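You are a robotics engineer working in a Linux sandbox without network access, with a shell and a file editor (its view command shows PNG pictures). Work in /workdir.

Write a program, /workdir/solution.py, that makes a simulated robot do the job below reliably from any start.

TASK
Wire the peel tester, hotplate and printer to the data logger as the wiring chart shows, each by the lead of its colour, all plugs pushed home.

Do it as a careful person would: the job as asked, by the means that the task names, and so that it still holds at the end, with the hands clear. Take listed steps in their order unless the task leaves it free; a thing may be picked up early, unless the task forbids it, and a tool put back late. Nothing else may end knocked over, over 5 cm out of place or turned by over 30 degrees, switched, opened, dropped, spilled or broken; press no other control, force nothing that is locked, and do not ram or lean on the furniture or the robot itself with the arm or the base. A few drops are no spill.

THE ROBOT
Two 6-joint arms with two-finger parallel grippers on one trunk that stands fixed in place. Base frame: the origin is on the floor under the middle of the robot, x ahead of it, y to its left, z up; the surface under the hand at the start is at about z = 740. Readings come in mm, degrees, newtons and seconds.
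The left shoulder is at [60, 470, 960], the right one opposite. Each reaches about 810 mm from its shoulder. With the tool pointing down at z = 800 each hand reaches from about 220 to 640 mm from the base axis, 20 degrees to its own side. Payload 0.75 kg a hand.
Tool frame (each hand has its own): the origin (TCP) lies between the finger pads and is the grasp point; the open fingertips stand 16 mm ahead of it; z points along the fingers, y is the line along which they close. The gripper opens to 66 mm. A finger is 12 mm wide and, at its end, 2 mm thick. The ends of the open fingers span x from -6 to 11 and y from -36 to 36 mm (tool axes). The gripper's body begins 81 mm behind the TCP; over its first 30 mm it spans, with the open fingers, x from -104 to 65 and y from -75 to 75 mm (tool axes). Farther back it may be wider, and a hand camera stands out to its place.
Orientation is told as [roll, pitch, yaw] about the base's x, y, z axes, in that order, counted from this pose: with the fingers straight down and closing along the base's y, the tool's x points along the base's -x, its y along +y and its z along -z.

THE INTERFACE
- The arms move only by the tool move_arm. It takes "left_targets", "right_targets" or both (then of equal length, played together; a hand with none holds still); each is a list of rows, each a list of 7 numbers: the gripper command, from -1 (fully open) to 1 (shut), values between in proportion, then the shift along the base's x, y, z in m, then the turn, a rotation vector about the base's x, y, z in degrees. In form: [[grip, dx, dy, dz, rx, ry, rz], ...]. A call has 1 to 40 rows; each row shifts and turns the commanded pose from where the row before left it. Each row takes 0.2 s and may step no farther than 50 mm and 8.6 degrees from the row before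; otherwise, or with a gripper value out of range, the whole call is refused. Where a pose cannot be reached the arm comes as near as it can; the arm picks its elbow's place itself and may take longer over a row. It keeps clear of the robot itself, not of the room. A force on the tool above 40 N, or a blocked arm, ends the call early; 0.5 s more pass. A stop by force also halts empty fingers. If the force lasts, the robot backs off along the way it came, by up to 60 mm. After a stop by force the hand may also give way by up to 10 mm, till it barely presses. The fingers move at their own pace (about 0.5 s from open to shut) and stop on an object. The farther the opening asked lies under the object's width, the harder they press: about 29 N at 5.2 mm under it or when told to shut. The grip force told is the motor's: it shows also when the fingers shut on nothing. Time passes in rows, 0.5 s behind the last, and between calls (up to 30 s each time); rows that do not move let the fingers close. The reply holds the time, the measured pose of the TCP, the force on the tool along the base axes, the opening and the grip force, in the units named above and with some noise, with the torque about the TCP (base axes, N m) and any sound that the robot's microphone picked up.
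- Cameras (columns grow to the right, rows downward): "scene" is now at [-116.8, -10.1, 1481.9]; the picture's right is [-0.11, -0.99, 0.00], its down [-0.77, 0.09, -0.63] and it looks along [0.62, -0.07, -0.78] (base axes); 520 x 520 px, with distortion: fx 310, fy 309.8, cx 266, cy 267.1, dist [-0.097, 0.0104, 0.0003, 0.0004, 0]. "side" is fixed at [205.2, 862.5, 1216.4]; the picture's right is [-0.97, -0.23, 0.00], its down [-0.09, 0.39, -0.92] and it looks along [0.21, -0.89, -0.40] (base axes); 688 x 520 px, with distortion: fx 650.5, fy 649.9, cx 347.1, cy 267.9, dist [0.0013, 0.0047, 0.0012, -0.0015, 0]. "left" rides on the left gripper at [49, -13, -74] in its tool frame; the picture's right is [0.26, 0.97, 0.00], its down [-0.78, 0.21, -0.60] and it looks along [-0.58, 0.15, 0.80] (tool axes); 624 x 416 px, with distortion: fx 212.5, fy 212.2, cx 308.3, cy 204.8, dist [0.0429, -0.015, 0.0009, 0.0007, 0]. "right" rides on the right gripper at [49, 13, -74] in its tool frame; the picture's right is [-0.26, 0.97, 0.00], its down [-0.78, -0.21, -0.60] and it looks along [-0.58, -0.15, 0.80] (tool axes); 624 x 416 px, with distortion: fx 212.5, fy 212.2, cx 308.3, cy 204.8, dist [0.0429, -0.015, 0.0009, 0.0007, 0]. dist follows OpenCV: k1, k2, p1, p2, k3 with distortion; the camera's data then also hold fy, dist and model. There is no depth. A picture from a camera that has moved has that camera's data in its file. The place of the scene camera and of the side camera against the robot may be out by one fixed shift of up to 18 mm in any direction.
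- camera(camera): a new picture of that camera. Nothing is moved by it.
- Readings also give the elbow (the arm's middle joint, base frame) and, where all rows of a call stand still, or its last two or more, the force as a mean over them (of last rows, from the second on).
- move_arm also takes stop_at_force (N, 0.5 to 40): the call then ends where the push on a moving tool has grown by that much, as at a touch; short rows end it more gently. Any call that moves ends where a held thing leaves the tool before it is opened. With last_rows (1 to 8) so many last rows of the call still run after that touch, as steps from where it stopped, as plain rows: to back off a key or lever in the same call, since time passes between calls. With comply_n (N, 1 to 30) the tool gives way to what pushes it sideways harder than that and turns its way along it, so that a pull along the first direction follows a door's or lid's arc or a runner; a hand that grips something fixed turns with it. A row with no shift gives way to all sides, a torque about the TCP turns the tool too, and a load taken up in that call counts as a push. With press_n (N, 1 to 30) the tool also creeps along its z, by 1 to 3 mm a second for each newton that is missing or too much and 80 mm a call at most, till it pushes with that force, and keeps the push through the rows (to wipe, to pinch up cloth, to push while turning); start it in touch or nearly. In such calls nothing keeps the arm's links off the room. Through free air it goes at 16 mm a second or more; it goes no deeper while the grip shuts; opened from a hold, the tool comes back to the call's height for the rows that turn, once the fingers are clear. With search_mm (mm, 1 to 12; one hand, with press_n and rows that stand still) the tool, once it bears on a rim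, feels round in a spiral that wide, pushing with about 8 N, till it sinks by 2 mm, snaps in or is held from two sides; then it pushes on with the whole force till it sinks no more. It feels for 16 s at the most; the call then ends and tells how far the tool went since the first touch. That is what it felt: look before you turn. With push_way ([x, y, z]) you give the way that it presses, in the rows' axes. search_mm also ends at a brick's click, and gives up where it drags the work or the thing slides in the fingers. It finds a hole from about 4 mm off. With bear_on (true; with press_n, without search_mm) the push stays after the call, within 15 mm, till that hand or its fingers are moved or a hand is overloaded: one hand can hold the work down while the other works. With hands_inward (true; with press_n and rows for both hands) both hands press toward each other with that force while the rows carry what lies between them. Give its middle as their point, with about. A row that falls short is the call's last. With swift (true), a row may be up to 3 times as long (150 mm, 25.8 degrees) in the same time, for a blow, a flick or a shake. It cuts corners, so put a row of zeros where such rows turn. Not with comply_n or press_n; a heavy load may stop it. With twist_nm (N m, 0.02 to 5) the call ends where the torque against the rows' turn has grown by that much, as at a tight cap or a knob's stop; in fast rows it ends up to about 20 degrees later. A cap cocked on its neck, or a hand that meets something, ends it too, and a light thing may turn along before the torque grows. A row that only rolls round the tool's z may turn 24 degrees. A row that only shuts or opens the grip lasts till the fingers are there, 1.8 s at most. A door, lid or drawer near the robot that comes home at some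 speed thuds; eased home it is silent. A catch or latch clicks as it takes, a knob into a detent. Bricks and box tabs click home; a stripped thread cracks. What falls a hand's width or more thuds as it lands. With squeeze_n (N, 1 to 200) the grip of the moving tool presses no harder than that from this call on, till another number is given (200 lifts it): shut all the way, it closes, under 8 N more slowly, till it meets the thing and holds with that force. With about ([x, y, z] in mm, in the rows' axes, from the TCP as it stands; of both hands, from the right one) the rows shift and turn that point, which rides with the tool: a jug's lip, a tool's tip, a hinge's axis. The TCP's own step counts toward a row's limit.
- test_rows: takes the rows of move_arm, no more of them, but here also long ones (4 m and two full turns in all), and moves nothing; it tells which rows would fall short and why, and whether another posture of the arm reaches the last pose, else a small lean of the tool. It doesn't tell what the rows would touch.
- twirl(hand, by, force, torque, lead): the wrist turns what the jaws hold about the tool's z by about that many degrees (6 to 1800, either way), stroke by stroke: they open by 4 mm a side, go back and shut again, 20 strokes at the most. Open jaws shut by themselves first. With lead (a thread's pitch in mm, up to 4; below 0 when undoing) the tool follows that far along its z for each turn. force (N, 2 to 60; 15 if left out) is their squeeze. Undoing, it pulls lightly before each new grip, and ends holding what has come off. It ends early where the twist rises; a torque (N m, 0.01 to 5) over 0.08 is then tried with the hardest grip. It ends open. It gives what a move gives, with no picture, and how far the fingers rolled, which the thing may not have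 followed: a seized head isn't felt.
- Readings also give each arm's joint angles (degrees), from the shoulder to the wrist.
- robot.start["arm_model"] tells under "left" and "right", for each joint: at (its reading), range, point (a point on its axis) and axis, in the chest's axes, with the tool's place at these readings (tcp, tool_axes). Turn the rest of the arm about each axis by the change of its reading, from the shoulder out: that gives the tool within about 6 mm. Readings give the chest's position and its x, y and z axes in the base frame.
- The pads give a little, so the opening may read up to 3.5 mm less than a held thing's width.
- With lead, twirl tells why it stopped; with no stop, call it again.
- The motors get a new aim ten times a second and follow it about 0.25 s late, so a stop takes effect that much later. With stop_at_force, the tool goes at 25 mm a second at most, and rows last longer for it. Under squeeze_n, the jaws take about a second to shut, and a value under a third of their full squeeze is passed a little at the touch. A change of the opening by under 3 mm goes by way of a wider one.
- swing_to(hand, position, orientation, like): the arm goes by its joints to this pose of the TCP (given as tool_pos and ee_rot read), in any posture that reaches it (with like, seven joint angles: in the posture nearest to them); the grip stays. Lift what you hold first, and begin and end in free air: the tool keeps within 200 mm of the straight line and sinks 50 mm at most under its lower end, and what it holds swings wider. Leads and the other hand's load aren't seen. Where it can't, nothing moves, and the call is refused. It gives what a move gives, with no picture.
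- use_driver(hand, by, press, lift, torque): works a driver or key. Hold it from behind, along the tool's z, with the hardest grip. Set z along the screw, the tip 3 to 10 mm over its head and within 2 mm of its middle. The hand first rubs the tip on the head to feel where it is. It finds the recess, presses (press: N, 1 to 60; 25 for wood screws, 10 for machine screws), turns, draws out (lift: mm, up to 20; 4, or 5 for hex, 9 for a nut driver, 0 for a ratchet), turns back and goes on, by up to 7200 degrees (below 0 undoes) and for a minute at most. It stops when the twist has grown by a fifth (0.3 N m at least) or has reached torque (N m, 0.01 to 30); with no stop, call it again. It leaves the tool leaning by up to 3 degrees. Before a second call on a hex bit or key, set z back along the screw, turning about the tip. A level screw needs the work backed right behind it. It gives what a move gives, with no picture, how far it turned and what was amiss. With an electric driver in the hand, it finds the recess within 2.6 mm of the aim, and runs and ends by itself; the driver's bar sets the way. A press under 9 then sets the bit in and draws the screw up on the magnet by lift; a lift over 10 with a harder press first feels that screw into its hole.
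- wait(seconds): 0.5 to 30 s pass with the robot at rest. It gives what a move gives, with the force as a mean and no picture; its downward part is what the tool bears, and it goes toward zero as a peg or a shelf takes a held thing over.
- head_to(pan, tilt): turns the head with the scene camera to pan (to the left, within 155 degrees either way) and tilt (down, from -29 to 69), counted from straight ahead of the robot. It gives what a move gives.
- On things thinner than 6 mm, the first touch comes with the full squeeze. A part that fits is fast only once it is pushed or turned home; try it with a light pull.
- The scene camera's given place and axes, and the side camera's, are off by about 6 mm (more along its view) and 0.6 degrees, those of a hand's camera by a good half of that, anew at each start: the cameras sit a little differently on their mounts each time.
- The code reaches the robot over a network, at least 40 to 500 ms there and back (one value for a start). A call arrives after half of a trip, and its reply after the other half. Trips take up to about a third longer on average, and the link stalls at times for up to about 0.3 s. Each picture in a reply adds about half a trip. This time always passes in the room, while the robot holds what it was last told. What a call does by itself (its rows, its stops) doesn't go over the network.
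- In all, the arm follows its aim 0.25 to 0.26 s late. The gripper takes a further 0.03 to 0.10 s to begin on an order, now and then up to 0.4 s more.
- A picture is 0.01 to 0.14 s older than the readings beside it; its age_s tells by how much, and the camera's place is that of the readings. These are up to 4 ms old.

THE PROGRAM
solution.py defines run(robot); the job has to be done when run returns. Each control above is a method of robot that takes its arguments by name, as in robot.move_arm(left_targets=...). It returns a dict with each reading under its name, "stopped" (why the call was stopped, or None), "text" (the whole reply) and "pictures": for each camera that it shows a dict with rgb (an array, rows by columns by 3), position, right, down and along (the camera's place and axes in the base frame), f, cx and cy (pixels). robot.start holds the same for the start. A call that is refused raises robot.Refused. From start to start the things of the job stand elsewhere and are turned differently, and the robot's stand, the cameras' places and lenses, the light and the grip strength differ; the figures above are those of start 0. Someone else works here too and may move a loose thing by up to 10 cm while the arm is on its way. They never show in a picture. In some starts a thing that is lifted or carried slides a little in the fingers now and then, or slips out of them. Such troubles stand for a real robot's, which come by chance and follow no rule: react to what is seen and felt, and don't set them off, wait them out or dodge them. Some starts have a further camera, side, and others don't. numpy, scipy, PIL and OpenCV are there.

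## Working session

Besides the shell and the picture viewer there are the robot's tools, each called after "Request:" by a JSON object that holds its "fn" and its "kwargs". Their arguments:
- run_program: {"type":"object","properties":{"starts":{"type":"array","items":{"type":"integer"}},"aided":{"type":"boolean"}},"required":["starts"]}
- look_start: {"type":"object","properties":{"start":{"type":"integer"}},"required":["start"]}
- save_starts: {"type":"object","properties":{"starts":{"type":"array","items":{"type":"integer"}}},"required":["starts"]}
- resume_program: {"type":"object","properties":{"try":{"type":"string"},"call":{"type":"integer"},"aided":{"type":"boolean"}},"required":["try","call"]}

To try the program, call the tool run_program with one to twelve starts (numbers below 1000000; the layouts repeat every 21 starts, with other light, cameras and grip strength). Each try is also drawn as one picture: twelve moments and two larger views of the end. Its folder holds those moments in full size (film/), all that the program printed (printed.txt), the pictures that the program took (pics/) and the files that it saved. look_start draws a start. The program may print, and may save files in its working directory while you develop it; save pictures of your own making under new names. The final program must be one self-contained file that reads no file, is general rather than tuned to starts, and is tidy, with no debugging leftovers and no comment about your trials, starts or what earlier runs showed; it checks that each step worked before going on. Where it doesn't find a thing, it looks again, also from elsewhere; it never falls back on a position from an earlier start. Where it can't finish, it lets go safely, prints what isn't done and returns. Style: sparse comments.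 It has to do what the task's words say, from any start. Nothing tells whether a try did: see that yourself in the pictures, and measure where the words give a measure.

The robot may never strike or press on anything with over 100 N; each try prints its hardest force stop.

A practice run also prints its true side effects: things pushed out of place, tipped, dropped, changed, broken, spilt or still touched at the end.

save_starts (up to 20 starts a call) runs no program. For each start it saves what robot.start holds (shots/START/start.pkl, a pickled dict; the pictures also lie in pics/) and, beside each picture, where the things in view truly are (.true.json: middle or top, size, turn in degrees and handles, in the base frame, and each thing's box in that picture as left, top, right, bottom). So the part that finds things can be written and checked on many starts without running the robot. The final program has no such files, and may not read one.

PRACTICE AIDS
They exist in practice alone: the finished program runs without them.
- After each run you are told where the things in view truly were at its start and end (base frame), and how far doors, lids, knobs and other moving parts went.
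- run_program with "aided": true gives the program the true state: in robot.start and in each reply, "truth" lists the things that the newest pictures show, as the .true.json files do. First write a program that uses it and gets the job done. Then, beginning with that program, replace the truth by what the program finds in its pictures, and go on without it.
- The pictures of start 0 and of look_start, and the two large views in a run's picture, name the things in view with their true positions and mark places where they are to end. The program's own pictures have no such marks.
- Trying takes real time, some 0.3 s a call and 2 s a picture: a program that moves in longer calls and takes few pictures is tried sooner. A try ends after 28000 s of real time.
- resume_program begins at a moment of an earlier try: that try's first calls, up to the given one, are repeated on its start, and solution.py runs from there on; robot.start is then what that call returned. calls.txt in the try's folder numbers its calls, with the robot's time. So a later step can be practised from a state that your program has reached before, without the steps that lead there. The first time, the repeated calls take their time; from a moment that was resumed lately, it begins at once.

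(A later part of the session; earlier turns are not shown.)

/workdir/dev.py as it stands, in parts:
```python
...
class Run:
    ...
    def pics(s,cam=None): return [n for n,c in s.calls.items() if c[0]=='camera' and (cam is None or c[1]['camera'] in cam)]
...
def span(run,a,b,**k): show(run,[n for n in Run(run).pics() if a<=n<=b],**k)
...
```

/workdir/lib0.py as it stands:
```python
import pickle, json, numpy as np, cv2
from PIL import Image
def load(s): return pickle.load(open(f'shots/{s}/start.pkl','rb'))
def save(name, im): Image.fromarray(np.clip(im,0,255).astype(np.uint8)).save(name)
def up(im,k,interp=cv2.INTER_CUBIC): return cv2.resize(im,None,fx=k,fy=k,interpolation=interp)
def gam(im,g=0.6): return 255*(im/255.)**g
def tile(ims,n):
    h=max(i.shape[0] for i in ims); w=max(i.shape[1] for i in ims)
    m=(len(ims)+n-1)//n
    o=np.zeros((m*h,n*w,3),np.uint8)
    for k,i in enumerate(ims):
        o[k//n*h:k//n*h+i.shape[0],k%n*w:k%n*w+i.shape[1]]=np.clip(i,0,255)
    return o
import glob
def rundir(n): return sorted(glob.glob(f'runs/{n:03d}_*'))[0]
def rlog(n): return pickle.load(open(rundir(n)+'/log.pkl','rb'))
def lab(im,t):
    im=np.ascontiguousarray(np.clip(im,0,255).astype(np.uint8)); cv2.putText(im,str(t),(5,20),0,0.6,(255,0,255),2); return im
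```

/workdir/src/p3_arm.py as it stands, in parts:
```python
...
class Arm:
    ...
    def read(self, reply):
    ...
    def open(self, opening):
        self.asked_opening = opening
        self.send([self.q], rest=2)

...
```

```bash
cd /workdir && cat src/p3_arm.py src/p5_rig.py
```

```text
# ---------------------------------------------------------------- arms

# Friction lets each joint rest this far behind its command, in degrees.
PLAY = np.array([0.2, 0.75, 0.45, 0.16, 0.18, 0.16])
STIFFNESS = np.array([5., 5.2, 5.2, 1.5, 2.7, 1.5])  # N m per degree

# Convex parts of a finger in the tool's axes: x, y inside and outside of the shut finger, z.
FINGER = ([(8, 0.4, 2.8, 15.5), (-1, 0.4, 2.8, 15.5), (20, 5.7, 23, -37.5), (20, 6.8, 20, -59), (-24.7, 6.6, 20, -55.7)],
          [(23, 6.4, 25.3, -60), (28, 6.4, 25.3, -54), (28, 6.4, 25.3, -47), (23, 6.4, 25.3, -41), (16, 6.4, 25.3, -40)],
          [(21, 6.8, 25, -56), (20.4, 8, 25, -79), (-8.3, 7, 25, -65), (-24.7, 6.6, 20, -55.7)])

# Boxes, as spans in x, y and z: the walls and the robot's trunk in base axes, the gripper's body in the tool's axes,
# the instruments in their panels' axes.
ROOM = ((-1e3, 1e3, 690, 1e3, 0, 2e3), (-1e3, 1e3, -1e3, -690, 0, 2e3), (-1e3, 181, -1e3, 1e3, 0, 915))
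GRIPPER = ((-32, 32, -75, 75, -111, -81), (30, 68, -35, 35, -111, -68), (-104, -32, -35, 35, -111, -85))
CASINGS = {'PEEL TESTER': ((0, 130, -125, 125, -35, 35), (10, 130, -123, 123, 35, 80)),
           LOGGER: ((0, 130, -133, 133, -35, 41), (125, 250, -200, 200, -35, 260)),
           'HOTPLATE': ((0, 130, -66, 66, -35, 35), (8, 130, -60, 60, 35, 56)),
           'PRINTER': ((0, 130, -46, 46, -35, 35), (18, 130, -38, 38, 35, 64))}


@functools.lru_cache
def hand_points(opening):
    t = np.linspace(0, 1, 7)[:, None, None, None]
    parts = [finger_corners(part, side, opening) for part in FINGER for side in (1, -1)]
    parts += [np.array(list(itertools.product(b[:2], b[2:4], b[4:])), float) for b in GRIPPER]
    return np.unique(np.concatenate([(p[:, None] * t + p * (1 - t)).reshape(-1, 3) for p in parts]).round(), axis=0)


def finger_corners(part, side, opening):
    return np.array([[x, side * (y + opening / 2), z] for x, *ys, z in part for y in ys])


def clearance(points, obstacles):
    """Least distance from the points to the obstacles, each a frame and boxes in it, or to 2 mm under the table."""
    gap = points[:, 2].min() - TABLE + 2
    for frame, boxes in obstacles.values():
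        local = frame.inv() @ points
        for box in np.array(boxes):
            gap = min(gap, np.maximum(box[::2] - local, local - box[1::2]).max(1).min())
    return gap


class Trouble(Exception):
    """A step did not work."""


class Arm:
    """One arm, moved by true poses: readings corrected by joint offsets, commands by the joints' play."""

    def __init__(self, robot, hand, obstacles):
        self.robot, self.hand, self.side, self.obstacles = robot, hand, SIDE[hand], obstacles
        self.held = None
        self.chain = Chain(robot.start, hand)
        self.offsets, self.slack = np.zeros(6), np.zeros(6)
        self.asked_opening, self.pops, self.blocked = 66., 0, False
        self.read(robot.start)
        self.given_mount = self.chain.forward(self.q)[0].inv() @ View(robot.start['pictures'][hand]).pose
        self.mount = self.given_mount

    def read(self, reply):
        angles = Rotation.from_euler('xyz', reply[self.hand + '_ee_rot'], degrees=True)
        tool = Pose(reply[self.hand + '_tool_pos'], angles.as_matrix() @ TOOL_DOWN)
        self.q = self.chain.inverse(tool, np.array(reply[self.hand + '_joint angles'])[self.chain.used])[0]
        self.force = np.array(reply.get(self.hand + '_mean force', reply[self.hand + '_contact_force']), float)
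        self.opening = reply[self.hand + '_opening']
        self.stopped = reply['stopped']
        self.pops += str(reply.get('heard')).count('pop')

    @property
    def pose(self):
        return self.at(self.q)

    def at(self, q):
        return self.chain.forward(q + self.offsets)[0]

    def solve(self, goal, *seeds):
        """Joint readings for goal, with the elbow up and the wrist neither straight nor flipped over."""
        for seed in seeds:
            q, miss = self.chain.inverse(goal, seed + self.offsets)
            if q[4] < 0:
                q[3:] = q[3] + 180, -q[4], q[5] + 180
                q, miss = self.chain.inverse(goal, q)
            q = wrap(q - self.offsets)
            inside = np.all((q > self.chain.limits[:, 0] + 3) & (q < self.chain.limits[:, 1] - 3))
            if miss < 0.5 and inside and q[2] > 25 and abs(q[3]) < 125 and q[4] > 10:
                return q

    def reach(self, goal, opening, margin=3.):
        """Joint readings for goal, if the arm can work there with the hand clear."""
        if clearance(goal @ hand_points(opening), self.obstacles) >= margin:
            q = self.solve(goal, self.chain.q0)
            if q is not None and 32 < q[2] < 148 and q[4] > 14 and abs(q[5]) < self.chain.limits[5, 1] - 9:
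                return q

    def plan(self, goals, step=30., margin=20.):
        """Joint readings along a clear way through the goals, or None."""
        path = [self.q]
        for goal in goals:
            first = path[-1]
            last = self.solve(goal, first, self.chain.q0)
            if last is None:
                return None
            count = int(max(norm(goal.p - self.at(first).p) / step, np.abs(last - first).max() / 7.5)) + 1
            path += [first + t * (last - first) for t in np.arange(1, count + 1) / count]
        hand = hand_points(round(self.opening if self.held else self.asked_opening))
        if self.held:
            hand = np.r_[hand, self.held.frame @ plug_parts(self.held.kind)[2]]
        places = [self.at(q) @ hand for q in path]
        gaps = np.array([clearance(place, self.obstacles) for place in places])
        run = np.r_[0, np.cumsum(norm(np.diff(places, axis=0), axis=2).mean(1))]
        needed = np.minimum(np.minimum(gaps[0] + 0.1 * run, max(gaps[-1], 3) + 0.1 * (run[-1] - run)) - 1.5, margin)
        return path if np.all(gaps >= needed) else None

    def send(self, commands, rest=1):
        """Runs through these joint commands, of which the first is the present one."""
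        grip = float(np.clip(1 - self.asked_opening / 33, -1, 1))
        poses = [self.chain.forward(q)[0] for q in commands]
        rows = []
        for a, b in zip(poses, poses[1:]):
            shift, spin = b.p - a.p, turn_of(b.R @ a.R.T)
            count = int(max(norm(shift) / 49, norm(spin) / 8.4)) + 1
            rows += [[grip] + (np.r_[shift / 1000, spin] / count).tolist()] * count
        rows += [[grip] + [0.] * 6] * rest
        for first in range(0, len(rows), 40):
            try:
                reply = self.robot.move_arm(**{self.hand + '_targets': rows[first:first + 40]})
            except self.robot.Refused as refusal:
                raise Trouble('a move of the %s arm was refused: %s' % (self.hand, refusal))
            self.read(reply)
            if self.stopped:
                break
        return reply

    def check(self):
        if self.stopped:
            self.slack = np.zeros(6)
            raise Trouble('the %s arm was stopped: %s' % (self.hand, self.stopped))

    def go(self, *goals, step=30., margin=0., rest=1):
        path = self.plan(goals, step, margin)
        if path is None:
            raise Trouble('the %s arm cannot go there' % self.hand)
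        commands, run = [self.q + self.slack], np.zeros(6)
        for a, b in zip(path, path[1:]):
            run = np.where((b - a) * run >= 0, run, 0) + b - a
            self.slack = self.slack + (PLAY * np.sign(run) - self.slack) * np.clip(np.abs(run) / 0.1 - 0.3, 0, 1)
            commands.append(b + self.slack)
        self.send(commands, rest)
        self.check()

    def line_up(self, goal, way, back=8.):
        """Backs off and comes to goal along way with every joint sliding. Gives what is left of the way."""
        end = self.solve(goal, self.q)
        start = self.solve(goal.shifted(-back * way), self.q)
        if end is None or start is None:
            raise Trouble('the %s arm cannot go there' % self.hand)
        sense = np.where(end >= start, 1, -1)
        start = end - sense * np.maximum(np.abs(end - start), 0.25)
        commands = [self.q + self.slack, start - sense * PLAY]
        self.slack = sense * PLAY
        self.send(commands + [start + t * (end - start) + self.slack for t in (0.1, 0.5, 0.8, 1)])
        self.check()
        miss = goal.p - self.pose.p
        self.blocked = norm(miss) > 6 and (norm(miss) > 13 or -self.force @ way > 6)
        if self.blocked:
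            self.slack = self.slack + end - self.q
        return miss

    def command(self, joints):
        """Sets the joints' command. Tells whether a snap was heard."""
        start = self.q + self.slack
        reply = self.send([start, (start + joints) / 2, joints])
        self.slack = joints - self.q
        self.check()
        return 'snap' in str(reply.get('heard'))

    def creep(self, shift, push=(0, 0, 0)):
        """Shifts the command, and adds what the soft joints need to push harder by so many newtons."""
        J = self.chain.forward(self.q)[1]
        return self.command(self.q + self.slack + np.linalg.solve(J, np.r_[shift, 0, 0, 0])
                            + np.degrees(J[:3].T @ push) / 1000 / STIFFNESS)

    def brace(self, way):
        """Takes up the joints' play for a move along way."""
        self.command(self.q + PLAY * np.tanh(30 * np.linalg.solve(self.chain.forward(self.q)[1], np.r_[way, 0, 0, 0])))

    def shove(self, way, limit, entry=-np.inf, sweep=0.):
        """Pushes along way in short steps, harder where it stalls. Up to entry it only sweeps lightly sideways.
        Tells whether something snapped in."""
        start, aim, gone, force, snaps = self.pose.p, 0., -2., 0., []
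        while len(snaps) < 25 and not any(snaps[:-1]):
            last, gone = gone, (self.pose.p - start) @ way
            more = 4. * (gone - last < 1.2)
            if more and (force > (7 if gone < entry else 40) or -self.force @ way > limit):
                break
            snaps.append(self.creep((gone + 2.5 - aim) * way + sweep * (0 < gone < entry), more * way))
            aim, force = gone + 2.5, force + more
        note('  shove', len(snaps), any(snaps), gone, force, self.force)  #dbg
        return self.command(self.q) or any(snaps)

    def open(self, opening):
        self.asked_opening = opening
        self.send([self.q], rest=2)

    def look(self):
        view = View(self.robot.camera(camera=self.hand)['pictures'][self.hand])
        view.q = self.chain.inverse(view.pose @ self.given_mount.inv(), self.q)[0]
        view.arm, view.opening = self, self.opening
        self.place(view)
        return view

    def place(self, view):
        view.tool = self.at(view.q)
        view.pose = view.tool @ self.mount
        view.free[:] = 1
        t = np.linspace(0, 1, 9)[:, None, None, None]
        for side, part in itertools.product((1, -1), FINGER):
            corners = finger_corners(part, side, view.opening)
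            view.hide(view.tool @ (corners[:, None] * t + corners * (1 - t)).reshape(-1, 3))


def carried(point, frame):
    """Turns a shift and a turn about point, in base axes, into a nudge of frame."""
    A = np.kron(np.eye(2), frame.R.T)
    A[:3, 3:] = -frame.R.T @ np.radians(skew(frame.p - point))
    return A


class Calibration:
    """Joint offsets, camera mounts and panel places that best explain all views of the panels."""

    def __init__(self, arms, frames):
        self.arms, self.frames, self.sightings = list(arms), frames, []

    def add(self, view, name, frame, information):
        self.frames.setdefault(name, level(frame.p, heading(frame.R[:, 0])))
        self.sightings.append((view.arm, view.q, name, view.pose.inv() @ frame, information))

    def solve(self, rounds=4):
        names = list(self.frames)
        size = 12 * len(self.arms) + 4 * len(names)
        stiffness = 1 / np.square(([1.5] * 3 + [3.] * 3 + [3.] * 3 + [0.4] * 3) * len(self.arms)
                                  + [1e3, 1e3, 0.7, 1e2] * len(names))
        for _ in range(rounds):
            away = [np.r_[a.offsets, a.given_mount.nudge_to(a.mount)] for a in self.arms]
            away += [[0, 0, self.frames[n].p[2] - TABLE - SOCKET_HEIGHT, 0] for n in names]
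            H, g = np.diag(stiffness), -stiffness * np.concatenate(away)
            self.misfits = []
            for arm, q, name, seen, information in self.sightings:
                tool, slopes = arm.chain.forward(q + arm.offsets)
                camera, frame = tool @ arm.mount, self.frames[name]
                miss = (camera @ seen).nudge_to(frame)
                by_camera = carried(camera.p, frame)
                J = np.zeros((6, size))
                i, k = 12 * self.arms.index(arm), 12 * len(self.arms) + 4 * names.index(name)
                J[:, i:i + 6] = -carried(tool.p, frame) @ slopes
                J[:, i + 6:i + 12] = -by_camera @ np.kron(np.eye(2), camera.R)
                J[:, k:k + 4] = carried(frame.p, frame)[:, [0, 1, 2, 5]]
                noise = by_camera @ np.diag(np.square([0.3] * 3 + [0.12] * 3)) @ by_camera.T
                W = information @ np.linalg.inv(np.eye(6) + noise @ information)
                self.misfits.append(miss @ W @ miss)
                W = W / (1 + self.misfits[-1] / 15)
                H += J.T @ W @ J
                g -= J.T @ W @ miss
            step = np.linalg.solve(H, g)
            for i, arm in enumerate(self.arms):
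                arm.offsets = arm.offsets + step[12 * i:12 * i + 6]
                arm.mount = arm.mount.nudged(step[12 * i + 6:12 * i + 12])
            for name, d in zip(names, step[12 * len(self.arms):].reshape(-1, 4)):
                self.frames[name] = level(self.frames[name].p + d[:3], heading(self.frames[name].R[:, 0]) + d[3])
        self.spread = np.sqrt(np.diag(np.linalg.inv(H)))

# ---------------------------------------------------------------- the rig

class Rig:
    def __init__(self, robot):
        self.robot = robot
        self.frames = {}
        self.obstacles = {'room': (Pose(), ROOM)}
        self.scene_error = Pose()
        self.arms = {hand: Arm(robot, hand, self.obstacles) for hand in HANDS}
        self.panels = {name: Panel(name) for name in PANELS}
        self.calibration = Calibration(self.arms.values(), self.frames)

    def park(self, arm):
        aside = tool_pose([320, 490 * arm.side, TABLE + 220])
        if norm(arm.pose.p - aside.p) > 40:
            self.travel(arm, aside, low=130)

    def route(self, arm, goal, step=40., low=0.):
        """Poses on a way to goal: straight if that is clear, else higher up or nearer to the middle of the arm's room."""
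        here = arm.pose

        def beside(end, height, inward):
            way = np.array([350, 200 * arm.side, end.p[2]]) - end.p
            return end.shifted(way * min(1, inward / (norm(way) + 1)) + max(0, TABLE + height - end.p[2]) * UP)

        for margin, height, inward in itertools.product((20, 6), (low, low + 45, 120, 170, 0), (0, 40, 90, 160)):
            ends = [beside(end, height, inward) for end in (here, goal)]
            goals = [p for p, q in zip(ends, (here, goal)) if norm(p.p - q.p) > 1] + [goal]
            if arm.plan(goals, step, margin) is not None:
                return goals

    def travel(self, arm, goal, step=40., low=0., rest=0):
        for _ in range(2):
            goals = self.route(arm, goal, step, low)
            if goals is None:
                raise Trouble('the %s arm has no way there' % arm.hand)
            arm.go(*goals, step=step, rest=rest)
            if norm(arm.pose.p - goal.p) < 25:
                return
        raise Trouble('the %s arm did not get there' % arm.hand)

    def take(self, arm):
        """Gets the other arm out of this one's way."""
        for other in self.arms.values():
            if other is not arm:
                self.park(other)

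    def overview(self):
        for arm in self.arms.values():
            self.park(arm)
        self.scene = View(self.robot.camera(camera='scene')['pictures']['scene'], np.inf)
        self.scene.pose = self.scene_error.inv() @ self.scene.pose
        for arm in self.arms.values():
            self.scene.hide(arm.pose @ hand_points(66))

    def register_scene(self):
        """Corrects the head camera's place by where it sees the panels."""
        self.overview()
        view, eye = self.scene, Pose(self.scene.pose.p)
        found = [(frame, *search_panel(view, self.panels[name], frame, 40, (0,), (0,), (0,)))
                 for name, frame in self.frames.items()]
        pairs = np.array([(frame.p, seen.p) for frame, score, seen in found if score > 0.5])
        if len(pairs) > 2:
            moved = fit_points(view, eye, pairs[:, 0] - eye.p, view.project(pairs[:, 1]), [9] * 3 + [0.3] * 3)[0]
            self.scene_error = moved @ eye.inv()

    @property
    def row(self):
        return self.frames[LOGGER]

    def socket(self, label):
        name, u, _ = SOCKETS[label]
        return self.frames[name] @ Pose([0, -u, 0])

    def sight(self, view, reaches=(6, 2), spread=(6, 6, 6, 2, 2, 2)):
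        """Feeds the known panels in this view to the calibration."""
        total = 0
        for name, frame in list(self.frames.items()):
            frame, information, count = track_panel(view, self.panels[name], frame, reaches, spread)
            if count >= 4:
                note('  sight', name, count, self.frames[name].nudge_to(frame))  #dbg
                self.calibration.add(view, name, frame, information)
                total += count
        if total:
            self.calibrate(view)
        return total

    def discover(self, view, name, guess, *search):
        panel = self.panels[name]
        score, frame = search_panel(view, panel, guess, *search)
        if score < 0.5:
            return False
        frame, information, count = track_panel(view, panel, frame, (8, 4, 2), [20, 20, 20, 6, 6, 6])
        note('  discover', name, score, count, len(panel.patches), frame.p, turn_of(frame.R))  #dbg
        if count < 0.7 * len(panel.patches):
            return False
        self.calibration.add(view, name, frame, information)
        self.calibrate(view)
        return True

    def calibrate(self, view):
        self.calibration.solve()
        self.obstacles.update({name: (frame, CASINGS[name]) for name, frame in self.frames.items()})
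        view.arm.place(view)

    def aim(self, arm, target, distance, yaw, tilt, lean=0.):
        """The tool's pose from which target shows beside the fingers, at that distance from the camera."""
        R = tool_pose(target, yaw, tilt, lean).R
        return Pose(target - R @ (arm.mount.p + distance * np.array([-0.2, -0.05 * arm.side, 0.98])), R)

    def visit(self, arm, pose, low=0.):
        """A view from that pose, if the arm gets there."""
        if arm.reach(pose, 66, 10) is not None:
            with contextlib.suppress(Trouble):
                self.take(arm)
                arm.asked_opening = 66.
                self.travel(arm, pose, low=low, rest=2)
                return arm.look()

    def find_logger(self, arm):
        for x, y, yaw in ((370, 60, 0), (430, 60, 0), (370, 150, 10), (370, 0, -15), (310, 60, 0), (400, -60, 0)):
            view = self.visit(arm, tool_pose([x, y * arm.side, TABLE + 150], yaw * arm.side, 55))
            if view is None:
                continue
            if LOGGER in self.frames:
                guess, depths, yaws = self.row, (-15, 0, 15), (-5, 0, 5)
            else:
                guess, depths, yaws = level([x, 0, TABLE + SOCKET_HEIGHT], 0), np.arange(40, 250, 16), range(-15, 16, 6)
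            if self.discover(view, LOGGER, guess, 160, depths, (-5, 0, 5), yaws):
                return
        raise Trouble('the data logger was not found')

    def survey(self, arm, shift):
        """Finds the instruments on this arm's side and calibrates the arm on them."""
        self.find_logger(arm)
        side = arm.side
        for along, distance, yaw, tilt, lean in ((20, 170, -10, 58, 0), (60, 170, 15, 45, 20), (60, 190, -30, 38, -10),
                                                 (190, 180, 10, 55, 0), (290, 180, 18, 55, 0), (380, 180, 27, 55, 0),
                                                 (300, 200, 35, 40, 0), (330, 200, -25, 35, 0)):
            place = self.row @ Pose([0, (along + shift) * side, 0])
            view = self.visit(arm, self.aim(arm, place.p, distance, heading(place.R[:, 0]) + yaw * side, tilt, lean * side))
            note('survey', arm.hand, along, view is not None)  #dbg
            if view is None:
                continue
            self.sight(view, (10, 4, 2), (10, 10, 10, 4, 4, 4))
            for name in PANELS:
                if name not in self.frames and along > 150:
                    self.discover(view, name, place, 110, (-28, -14, 0, 14, 28), (0,), (-6, 0, 6))

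    def find_instruments(self):
        self.overview()
        for shift in (0, 45, -45):
            for arm in self.arms.values():
                self.survey(arm, shift)
            if len(self.frames) == len(PANELS):
                return self.register_scene()
        raise Trouble('not all of the instruments were found')

    def chart_views(self, chart):
        self.overview()
        yield self.scene
        for tilt, distance, across in ((50, 330, -50), (40, 280, -100), (58, 380, 0), (45, 260, 30)):
            for arm in self.arms.values():
                yield self.visit(arm, self.aim(arm, chart @ [0, across, 0], distance, -8 * arm.side, tilt))

    def read_wiring(self):
        """Reads the chart behind the logger from ever more places until it is clear. Gives colour and sockets by lead."""
        chart = self.row @ Pose([255, 0, 130], turn([0, 30, 0]))
        same_kind = [[SOCKETS[a][2] == SOCKETS[b][2] for b in LOGGER_SOCKETS] for a in DEVICE_SOCKETS]
        readings = []
        for view in filter(None, self.chart_views(chart)):
            readings.append(read_chart(view, chart))
            sockets, colours = np.sum(readings, axis=0)
            (sockets, socket_margin), (colours, colour_margin) = best_match(sockets + same_kind), best_match(colours)
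            note('wiring', sockets, socket_margin, colours, colour_margin)  #dbg
            if socket_margin > 0.09 and colour_margin > 1:
                return [(list(COLOURS)[c], LOGGER_SOCKETS[s], d) for c, s, d in zip(colours, sockets, DEVICE_SOCKETS)]
        raise Trouble('the wiring chart could not be read')
```

```bash
cd /workdir && cat dev.py; cat src/dev_rec.py; cat e7.py; cat lg; cat st.py; ls; ls -d tries/* 2>/dev/null | tail -12
```

```text
import glob,os
os.environ['OMP_NUM_THREADS']='1'; os.environ['OPENBLAS_NUM_THREADS']='1'
from lib0 import *
for _f in sorted(glob.glob('src/p*.py'))+['src/dev_rec.py']: exec(compile(open(_f).read(),_f,'exec'))
class Run:
    def __init__(s,name):
        s.dir=sorted(glob.glob(f'runs/{name}*'))[0]; s.calls=pickle.load(open(s.dir+'/calls.pkl','rb'))
        s.cks=sorted(int(f.split('_')[-1][:-4]) for f in glob.glob(s.dir+'/ck_*.pkl')); s.first=min(s.calls)
    def pic(s,n):
        (c,p),=s.calls[n][2]['pictures'].items()
        fs=sorted((f for f in glob.glob(s.dir+'/pics/*.png') if '/000_' not in f),key=lambda f:int(os.path.basename(f).split('_')[0])); ps=s.pics(); f=fs[ps.index(n)+len(fs)-len(ps)]; assert c in f
        return dict(p,rgb=np.array(Image.open(f))[...,:3])
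    def pics(s,cam=None): return [n for n,c in s.calls.items() if c[0]=='camera' and (cam is None or c[1]['camera'] in cam)]
    def ck(s,n=None): return _loads(f'{s.dir}/ck_{s.cks[-1] if n is None else n}.pkl',s)
    def camera(s,camera): return {'pictures':{camera:s.pic(s.at)}}
    def view(s,n,rig):
        h=s.calls[n][1]['camera']
        if h not in HANDS: return View(s.pic(n))
        a=rig.arms[h]; m=[k for k in s.calls if k<n and h+'_tool_pos' in s.calls[k][2]]
        if m: a.read(s.calls[max(m)][2])
        s.at=n; a.robot=s; return a.look()
def moves(run,a,b):
    r=Run(run)
    for k in range(a,b+1):
        c=r.calls[k]
        if c[0]!='move_arm': print(k,c[0],c[1]); continue
        h=[h for h in HANDS if h+'_targets' in c[1]][0]; rows=np.array(c[1][h+'_targets']); e=c[2]
        print(k,h[0],len(rows),'g%.2f'%rows[0,0],(rows.sum(0)[1:4]*1000).round(),'->',np.round(e[h+'_tool_pos']),np.round(e[h+'_ee_rot']),'F',np.round(e[h+'_contact_force']),'q',np.round(e[h+'_joint angles'])[[0,1,3,4,5,6]],e[h+'_opening'],e.get('heard') or '',str(e['stopped'] or '')[10:90])
def show(run,ns,cols=3,size=(480,320)):
    r=Run(run); ims=[]
    for n in ns:
        im=r.pic(n)['rgb']
        if r.calls[n][1]['camera']=='scene':
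            v=View(r.pic(n)); c=np.rint(v.project(np.array([420.,0,750]))).astype(int); im=im[max(0,c[1]-110):c[1]+110,max(0,c[0]-165):c[0]+165]
        ims.append(lab(cv2.resize(im,size,interpolation=cv2.INTER_CUBIC if im.shape[1]<size[0] else cv2.INTER_AREA),n))
    save('v/a.png',tile(ims,cols))
def span(run,a,b,**k): show(run,[n for n in Run(run).pics() if a<=n<=b],**k)
def scenes(items,cols=4,size=(400,222)):
    ims=[]
    for run,ns in items:
        r=Run(run); S=r.pics(('scene',))
        for n in ns:
            n=min(S,key=lambda k:abs(k-n)); p=r.pic(n); im=p['rgb']; c=np.rint(View(p).project(np.array([370.,0,750]))).astype(int)
            im=cv2.getRectSubPix(im,(324,180),(float(c[0]),float(c[1]-12))); g=110/np.median(im[80:130]); im=np.clip(im*g,0,255).astype(np.uint8)
            ims.append(lab(cv2.resize(im,size,interpolation=cv2.INTER_CUBIC),'%s %d'%(run[-4:],n)))
    save('v/a.png',tile(ims,cols))
def story(run,a=0,b=99999):
    import re
    out=[];cur=None
    for l in open(Run(run).dir+'/log.txt'):
        m=re.match(r'\[(\d+)\] +(\S+) ?(.*)',l)
        if not m or not a<=int(m[1])<=b: continue
        n,k,t=m.groups(); w=t.split()
        if k=='checkpoint' and w and w[0] not in('insert',): out.append('| %s %s'%(n,w[0][:3]))
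        elif k=='way': out.append(w[0][0]+('' if w[1]!='None' else '>'))
        elif k=='pinch': out.append('pinch%s/%s'%(w[0],w[2][:-1]))
        elif k=='put': out.append('put')
        elif k=='push':
            ok='True' in w[:5]
            if ok: i=w.index('True'); out.append('IN:'+''.join(w[1:i-1])+('' if w[i-1]=='0' else '(%s)'%w[i-1]))
        elif k=='TROUBLE': out.append('T:'+'_'.join(x for x in w if x not in('the','is','in','of'))[:26])
        elif k in('missing','tip','defer','haul'): out.append(k+' '+t[:40])
    print(' '.join(out))
def pushes(pat):
    import re
    out=[]
    for f in sorted(glob.glob('runs/%s*/log.txt'%pat)):
        for l in open(f):
            m=re.search(r'push (\w+) ([A-Z]+(?: \d)?) (\d) (True|False) \[(.*?)\] \[(.*?)\] (\S+) (\S+)',l)
            if m: out.append((m[1],m[2],int(m[3]),m[4]=='True',np.array(m[5].split(),float),np.array(m[6].split(),float),float(m[7]),float(m[8]),f[5:17]))
    return out

# ---- development harness
import pickle, sys, types, time, io, traceback
np.set_printoptions(precision=2, suppress=True, linewidth=220)
_log = []
CAP = 1100
_rec = None
def note(*a):
    _log.append('[%s] ' % (_rec.n if _rec else '') + ' '.join(('%.2f' % x if isinstance(x, float) else str(x)) for x in a).replace('  ', ' '))
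    if _rec is None: print(_log[-1])
def _register():
    m = types.ModuleType('sol'); sys.modules['sol'] = m
    for k, v in list(globals().items()):
        if isinstance(v, type) and v.__module__ in (globals().get('__name__'), 'builtins', 'sol') and k[0].isupper():
            try: v.__module__ = 'sol'; setattr(m, k, v)
            except TypeError: pass
class _P(pickle.Pickler):
    def persistent_id(s, o):
        if isinstance(o, Recorder): return 'robot'
        if isinstance(o, Panel): return 'panel:' + o.name
def _loads(path, robot):
    _register()
    class U(pickle.Unpickler):
        def persistent_load(s, i): return robot if i == 'robot' else Panel(i[6:])
    return U(open(path, 'rb')).load()
def checkpoint(state, tag=''):
    if _rec is None: return
    _register(); note('checkpoint', tag)
    with open('ck_%d.pkl' % _rec.n, 'wb') as f: _P(f).dump(state)
    _rec.dump()
class Recorder:
    def __init__(s, robot, n=0):
        global _rec
        _rec = s
        s._r = robot; s.calls = {}; s.start = robot.start; s.Refused = robot.Refused; s.n = n; s.truth = robot.start.get('truth'); s.t0 = time.time()
    def __getattr__(s, name):
        if name.startswith('_'): raise AttributeError(name)
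        def call(**kw):
            s.n += 1; t = time.time()
            if s.n > CAP: raise RuntimeError('cap')
            r = getattr(s._r, name)(**kw)
            e = {k: v for k, v in r.items() if k != 'pictures'}
            e['pictures'] = {c: {k: v for k, v in p.items() if k != 'rgb'} for c, p in (r.get('pictures') or {}).items()}
            if r.get('truth') is not None: s.truth = r['truth']
            s.calls[s.n] = (name, kw, e, time.time() - t)
            return r
        return call
    def dump(s):
        pickle.dump(s.calls, open('calls.pkl', 'wb')); open('log.txt', 'w').write('\n'.join(_log) + '\n')
def harness(robot, main, resume=None):
    r = Recorder(robot, resume[1] if resume else 0)
    try:
        if resume: main(r, _loads('/workdir/runs/%s/ck_%d.pkl' % resume, r))
        else: main(r)
    except Exception:
        note(traceback.format_exc()); print(traceback.format_exc()[-(40 if r.n > CAP else 600):])
    finally:
        note('wall', time.time() - r.t0, 'in calls', sum(c[3] for c in r.calls.values())); r.dump()
def main(robot, job=None):
    if job is None:
        job = Job(robot)
        job.find_instruments()
        job.leads = job.order([Lead(*lead) for lead in job.read_wiring()])
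        note([(l.colour, l.labels) for l in job.leads])
        for n, f in job.frames.items(): note(n, f.p, heading(f.R[:, 0]))
    job.plugged = set(job.plugged); job.obstacles['room'] = (Pose(), ROOM)
    for a in job.arms.values(): a.pops = getattr(a, 'pops', 0)
    if not hasattr(job, 'scene_error'): job.scene_error = Pose(); job.register_scene()
    for l in job.leads:
        l.laid = getattr(l, 'laid', []); l.hauls = getattr(l, 'hauls', 0); l.topples = getattr(l, 'topples', 0)
    job.fittings.clear()
    job.wire_all(job.leads)
    job.withdraw(); job.overview()
    print('missing', [l for l in SOCKETS if l not in job.plugged])
#!/bin/bash
# usage: lg run [grep -v pattern]
d=$(ls -d runs/$1* | tail -1); grep -v "sight\|survey\|discover${2:+\\|$2}" $d/log.txt | sed 's/array(//g; s/np.float64(//g; s/\])/]/g; s/  */ /g' | cut -c1-230
exec(open('/workdir/dev.py').read())
import glob
for d in sorted(glob.glob('runs/%s*'%sys.argv[1])):
    print(d[5:],end=' '); story(d[5:],0,int(sys.argv[2]) if len(sys.argv)>2 else 900)
base.py
bd1.py
bd2.py
body.pkl
bp.py
bp2.py
bp3.py
bp4.py
bp5.py
build.py
bx.py
cal1.py
calib0.pkl
calib21.pkl
cam.py
ch1.py
ch2.py
db1.py
db2.py
dev.py
devp.py
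e1.py
e10.py
e11.py
e2.py
e3.py
e4.py
e5.py
e6.py
e7.py
e8.py
e9.py
ed.py
edit1.py
edit10.py
edit11.py
edit2.py
edit3.py
edit4.py
edit5.py
edit6.py
edit7.py
edit8.py
edit9.py
ex1.py
ex2.py
ex3.py
exl.py
fe1.py
fe2.py
fe3.py
fg1.py
fg2.py
fr1.py
fr2.py
fr3.py
fr4.py
gv.py
init.pkl
kin.py
lg
lib0.py
panels0.pkl
panels1.pkl
pics
plugviews.pkl
ps1.py
runs
shots
sl1.py
socks.pkl
solution.py
src
src_v1
src_v2
src_v3
src_v4
src_v5
src_v6
st.py
st1.py
start0
t1.py
t10.py
t11.py
t12.py
t2.py
t3.py
t4.py
t5.py
t6.py
t7.py
t8.py
t9.py
tr1.py
tr2.py
v
```

```bash
cd /workdir && ls runs | tail -20; python3 st.py 026 1300 | cut -c1-1500; ./lg 026_start170 2>/dev/null | head -5; ls runs/$(ls runs | grep 026 | head -1) | head -30
```

```text
024_start135
024_start137
024_start143
024_start146
025_start154
025_start156
025_start160
025_start161
025_start162
025_start163
025_start164
025_start165
026_start169
026_start170
026_start172
026_start173
026_start176
026_start178
026_start180
026_start187
026_start169 | 47 bla l IN:OUT1 | 86 bla l pinch2/2.2 put | 106 bla l T:black_plug_did_not_go_into put | 160 bla l T:no_black_plug_lies_there_n | 171 bla l T:no_black_plug_lies_there_n | 182 bla l> T:fingers_are_2.6_mm_apart,_ | 202 bla l T:no_black_plug_lies_there_n | 212 bla l pinch1/2.3 put | 235 bla l IN:MOTOR | 264 blu r> put | 282 blu l IN:CH1 | 320 blu l IN:TRAVEL | 354 yel l IN:CH3(1) | 411 yel l> put | 429 yel r IN:PROBE | 464 ora r IN:HEATER | 496 ora r IN:OUT2 | 530 red l IN:LOAD | 564 red l IN:CH2 | 597 gre r IN:NET | 629 gre r IN:DATA | 660 che missing []
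026_start170 | 45 bla l IN:MOTOR | 77 bla l> put | 97 bla r T:fingers_are_17.1_mm_apart, | 119 bla r T:fingers_are_16.9_mm_apart, | 137 bla r pinch0/5.4 put | 164 bla r T:fingers_are_16.9_mm_apart, | 179 bla r T:fingers_are_17.1_mm_apart, | 202 bla r pinch0/5.8 put | 219 bla r T:fingers_are_17.2_mm_apart, | 235 blu r IN:CH1(1) | 279 blu r> pinch9/2.8 put | 298 blu l IN:TRAVEL(1) | 340 ora r IN:OUT2 | 373 ora r IN:HEATER | 406 gre r IN:NET | 441 gre r IN:DATA | 474 yel l IN:CH3(3) | 541 yel l> put | 557 yel r IN:PROBE | 593 red l IN:LOAD | 626 red l T:red_plug_did_not_go_into_C put | 752 red l IN:CH2(3) | 822 che missing ['OUT 1'] | 846 bla l> T:no_black_plug_lies_there_n | 854 bla N> T:black_lead_out_reach | 868 bla l> T:no_black_plug_lies_there_n | 878 bla r T:no_black_plug_lies_there_n | 889 bla N> T:black_lead_out_reach | 907 bla l T:no_black_plug_lies_there_n | 917 bla l> T:no_black_plug_lies_there_n | 927 bla l T:no_black_plug_lies_there_n | 938 bla l T:no_black_plug_lies_there_n | 968 che missing ['OUT 1'] | 992 bla l T:no_black_plug_lies_there_n | 1008 bla l> T:no_black_plug_lies_there_n | 1018 bla r T:no_black_plug_lies_there_n | 1029 bla l> T:no_black_plug_lies_there_n | 1041 bla N> T:black_lead_out_reach | 1055 bla l> pinch0/4.0 put T:left_arm_was_stopped:_stop | 1077 bla N> T:left_arm_cannot_go_there | 1093 bla
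026_start172 | 45 blu r> put | 62 blu l IN:CH1 | 94 blu l IN:TRAVEL | 128 yel l IN:CH3 | 162 yel l> put | 178 yel r pinch5/0.9 T:fingers_did_not_get_yellow | 196 yel r pinch6/1.7 put | 216 yel r IN:PROBE | 249 ora r IN:HEATER | 281 ora r T:fingers_have_no_good_hold_ | 296 ora r T:fingers_have_no_good_hold_ | 310 ora r pinch0/12.0 T:fingers_did_not_get_orange | 325 ora r pinch8/2.6 put | 341 ora l pinch2/0.0 T:fingers_did_not_get_orange | 362 ora l pinch2/0.1 T:fingers_did_not_get_orange | 381 ora l pinch9/0.0 T:fingers_did_not_get_orange | 398 ora l pinch1/1.1 T:fingers_did_not_get_orange | 413 bla l IN:MOTOR | 448 bla l IN:OUT1 | 478 gre r IN:DATA | 509 gre r IN:NET | 541 red l IN:CH2 | 574 red l IN:LOAD | 609 che missing ['OUT 2'] | 633 ora r pinch4/1.7 put | 651 ora r IN:OUT2 | 688 che missing []
026_start173 | 51 bla l IN:MOTOR | 82 bla l> put | 102 bla r T:fingers_are_16.1_mm_apart, | 122 bla l pinch0/2.6 put | 145 bla l> T:no_black_plug_lies_there_n | 160 bla l T:no_black_plug_lies_there_n | 176 bla l> N> T:black_lead_out_reach | 198 bla N> T:black_lead_out_reach | 219 bla N> T:black_lead_out_reach | 241 blu r> put | 259 blu l IN:TRAVEL | 292 blu l IN:CH1(1) | 333 ora r IN:OUT2 | 363 ora r T:orange_plug_did_not_go_int put | 423 ora r IN:HEATER | 454 gre r IN:NET | 485 gre r IN:DATA | 514 yel l IN:CH3(1) | 560 yel l> put | 577 yel r IN:PROBE(1) | 628 red l IN:CH2 | 663 red l IN:LOAD(2) | 717 che missing ['OUT 1'] | 741 bla l IN:OUT1 | 775 che missing []
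026_start176 | 45 bla l IN:OUT1 | 76 bla l IN:MOTOR | 105 blu l IN:CH1 | 140 blu l T:something_way_fingers | 152 blu l IN:TRAVEL | 188 ora r IN:OUT2 | 219 ora r IN:HEATER | 251 gre r IN:DATA | 284 gre r pinch1/2.0 T:right_arm_was_stopped:_sto | 303 gre r IN:NET | 341 yel l l pinch2/2.0 put | 361 yel l IN:CH3 | 398 yel l> put | 414 yel r IN:PROBE | 448 red l IN:LOAD | 481 red l IN:CH2 | 516 che missing []
026_start178 | 47 bla l IN:MOTOR | 78 bla l pinch1/2.5 put | 99 bla l pinch1/2.0 put | 117 bla l pinch1/1.6 put | 136 bla l IN:OUT1 | 169 blu r> put | 187 blu l IN:CH1 | 223 blu l IN:TRAVEL | 258 yel l IN:CH3 | 292 yel l> put | 307 yel r IN:PROBE | 338 ora r IN:HEATER | 367 ora r IN:OUT2 | 398 red l IN:CH2 | 431 red l IN:LOAD | 466 gre r IN:DATA | 497 gre r IN:NET | 533 che missing []
026_start180 | 47 red l IN:CH2 | 80 red l IN:LOAD | 112 blu r> put | 129 blu l IN:CH1 | 162 blu r> put | 179 blu l IN:TRAVEL | 215 yel l IN:CH3 | 250 yel l> put | 265 yel r IN:PROBE | 299 bla l IN:MOTOR | 333 bla l IN:OUT1 | 369 ora r IN:OUT2 | 401 ora r IN:HEATER | 432 gre r r IN:DATA | 466 gre r pinch0/15.0 T:fingers_did_not_get_green_ | 491 gre r T:green_plug_did_not_go_into put | 579 gre r T:something_way_fingers | 589 gre r pinch0/10.3 T:fingers_did_not_get_green_ | 610 gre r pinch0/14.3 T:fingers_did_not_get_green_ | 627 gre r pinch0/13.3 T:fingers_did_not_get_green_ | 642 gre r pinch0/14.9 T:fingers_did_not_get_green_ | 656 gre r pinch0/14.2 T:fingers_did_not_get_green_ | 671 che missing ['NET'] | 694 gre r pinch0/12.2 T:fingers_did_not_get_green_ | 718 gre r pinch0/14.3 T:fingers_did_not_get_green_ | 742 gre r pinch0/14.4 put | 767 gre r pinch0/14.2 T:fingers_did_not_get_green_ | 792 gre r pinch0/5.8 put | 817 gre r IN:NET | 852 che missing []
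026_start187 | 45 yel l IN:CH3(1) | 90 yel r IN:PROBE | 125 blu r> put | 140 blu l IN:CH1 | 175 blu l IN:TRAVEL | 210 bla l IN:MOTOR(2) | 262 bla l put | 286 bla N> T:black_lead_out_reach | 299 bla l r T:black_plug_did_not_go_into put | 384 bla r pinch0/0.0 T:fingers_did_not_get_black_ | 409 bla r T:fingers_are_16.4_mm_apart, | 427 bla r T:something_way_fingers | 438 bla l T:no_black_plug_lies_there_n | 448 bla l T:no_black_plug_lies_there_n | 458 ora r IN:HEATER | 489 ora r> pinch2/2.8 put | 509 ora r T:orange_plug_did_not_go_int put | 626 ora r IN:OUT2 | 658 gre r IN:NET | 692 gre r IN:DATA | 723 red l IN:CH2 | 756 red l IN:LOAD | 788 che missing ['OUT 1'] | 812 bla l T:no_black_plug_lies_there_n | 824 bla N> T:black_lead_out_reach | 837 bla l T:no_black_plug_lies_there_n | 850 bla N> T:black_lead_out_reach | 881 bla l T:no_black_plug_lies_there_n | 911 bla l T:no_black_plug_lies_there_n | 921 bla N> T:black_lead_out_reach | 952 bla N> T:black_lead_out_reach | 965 bla l T:no_black_plug_lies_there_n | 995 che missing ['OUT 1'] | 1019 bla r pinch0/0.0 T:fingers_did_not_get_black_ | 1062 bla r T:no_black_plug_lies_there_n | 1093 bla
[41] chart 10.02086 [771.84 -51.28 905.15] [ 0. 9. -102.] [0.84 0.82 0.85 0.81 0.83 0.84]
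[41] wiring [1 0 3 2 4 5] 0.04 [0 4 5 2 1 3] 0.96
[43] chart 9.077103 [771.84 -51.28 905.15] [ 0. 7.5 -37.5] [0.27 0.81 0.82 0.87 0.61 0.3 ]
[43] wiring [1 0 3 2 4 5] 0.10 [0 4 5 2 1 3] 1.25
[45] [('black', ['OUT 1', 'MOTOR'], ('blue', ['CH 1', 'TRAVEL'], ('orange', ['OUT 2', 'HEATER'], ('green', ['NET', 'DATA'], ('yellow', ['CH 3', 'PROBE'], ('red', ['CH 2', 'LOAD']]
calls.pkl
calls.txt
ck_106.pkl
ck_124.pkl
ck_160.pkl
ck_171.pkl
ck_182.pkl
ck_202.pkl
ck_212.pkl
ck_235.pkl
ck_248.pkl
ck_264.pkl
ck_282.pkl
ck_300.pkl
ck_320.pkl
ck_336.pkl
ck_354.pkl
ck_369.pkl
ck_411.pkl
ck_429.pkl
ck_445.pkl
ck_464.pkl
ck_47.pkl
ck_478.pkl
ck_496.pkl
ck_512.pkl
ck_530.pkl
ck_546.pkl
ck_564.pkl
ck_580.pkl
```

```bash
cd /workdir && ./lg 026_start170 | awk -F'[][]' '$2>=77 && $2<=140' ; python3 -c "
exec(open('dev.py').read())
r=Run('026_start170'); print([(n,r.calls[n][1]['camera']) for n in r.pics() if 70<n<240])
span('026_start170',77,136,cols=3,size=(520,347))"
```

```text
[77] checkpoint black ['OUT 1']
[81] plugs [480. 222. 747.] [([484.1, 221.7, 745.6], [ -4., -3., 114.], 1), ([511.4, 130.3, 746.9], [ -1., -1., -92.], 0.7)), ([486.2, 192.8, 746.9], [ 1., -1., -76.], 0.54)), ([517.7, 150.7, 747.3], [ 1., 7., -176.], 0.42))]
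[81] way left None [484.11 221.73 745.62] [ 41. 12. 173.]
[83] above [484.82 221.23 746.05] [-4.99 -0.78 -0.03] 1 0.99
[85] above [484.92 220.64 745.85] [-3.96 -0.42 -0.01] 1 0.99
[85] room 72 [0. 0.] 7 7
[88] down [-0.06 1.09 -0.41] 27.00 1.89 [-3.2 2.2 2.4]
[92] hold 12.00 [-1.16 0.63 14.83] [ 0.22 -0.63 -0.27 -0.19 -0.11 -0.3 ] 0.40 1.00
[93] put down [338.04 -71.95 746.5 ] 135.00 None
[97] checkpoint black ['OUT 1']
[101] plugs [346. -72. 747.] [([345.4, -70.7, 746.7], [ -2., -2., -163.], 0.74)), ([229.1, -92.7, 746.1], [ 3., 0., 178.], 0.32))]
[104] plugs [412. 126. 747.] [([415.1, 125.2, 746.8], [ -1., 1., -155.], 0.46))]
[106] plugs [448. 148. 747.] [([458.1, 135.1, 746.3], [-0., 1., -1.], 0.48)), ([408.8, 109.1, 746.3], [ -0., -3., 112.], 0.44)), ([416.3, 124. , 745.5], [ -1., -1., -152.], 0.27))]
[106] way right OUT 1 [345.37 -70.71 746.7 ] [ 0. -22. 0.]
[110] above [345.38 -70.26 746.72] [-0.34 5.74 0.02] 0.64 1.00
[110] room 0 [0. 0.] 7 7
[113] down [-0.59 -1.68 -1.13] 27.00 0.00 [-0.7 -2.9 1.7]
[114] wide 16.80
[117] TROUBLE the fingers are 17.1 mm apart, not on a plug
[119] checkpoint black ['OUT 1']
[124] plugs [348. -74. 747.] [([347.8, -72.3, 747.3], [ 4., -2., -150.], 0.86)), ([370.5, -53.3, 746.7], [ 1., 0., -95.], 0.41)), ([230. , -92.5, 746.1], [ 2., 4., -178.], 0.29)), ([359.1, -74.5, 742.8], [ 0., 4., -152.], 0.14))]
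[124] way right OUT 1 [347.77 -72.26 747.35] [ 0. -22. 0.]
[127] above [348.44 -72.51 746.67] [12.44 -1.61 0.18] 0.86 1.00
[127] room 0 [0. 0.] 7 7
[130] down [-0.82 0.02 0.4 ] 27.00 3.04 [-5.3 -5.7 1.4]
[133] wide 16.80
[136] TROUBLE the fingers are 16.9 mm apart, not on a plug
[137] checkpoint black ['OUT 1']
[(79, 'scene'), (81, 'left'), (83, 'left'), (85, 'left'), (92, 'left'), (99, 'scene'), (101, 'right'), (104, 'left'), (106, 'left'), (110, 'right'), (122, 'scene'), (124, 'right'), (127, 'right'), (140, 'scene'), (142, 'right'), (145, 'left'), (147, 'left'), (150, 'right'), (152, 'right'), (154, 'right'), (156, 'right'), (167, 'scene'), (169, 'right'), (171, 'right'), (182, 'scene'), (184, 'right'), (187, 'left'), (190, 'right'), (193, 'right'), (205, 'scene'), (207, 'right'), (209, 'right'), (211, 'right'), (222, 'scene'), (224, 'right'), (226, 'right'), (237, 'scene'), (239, 'right')]
```

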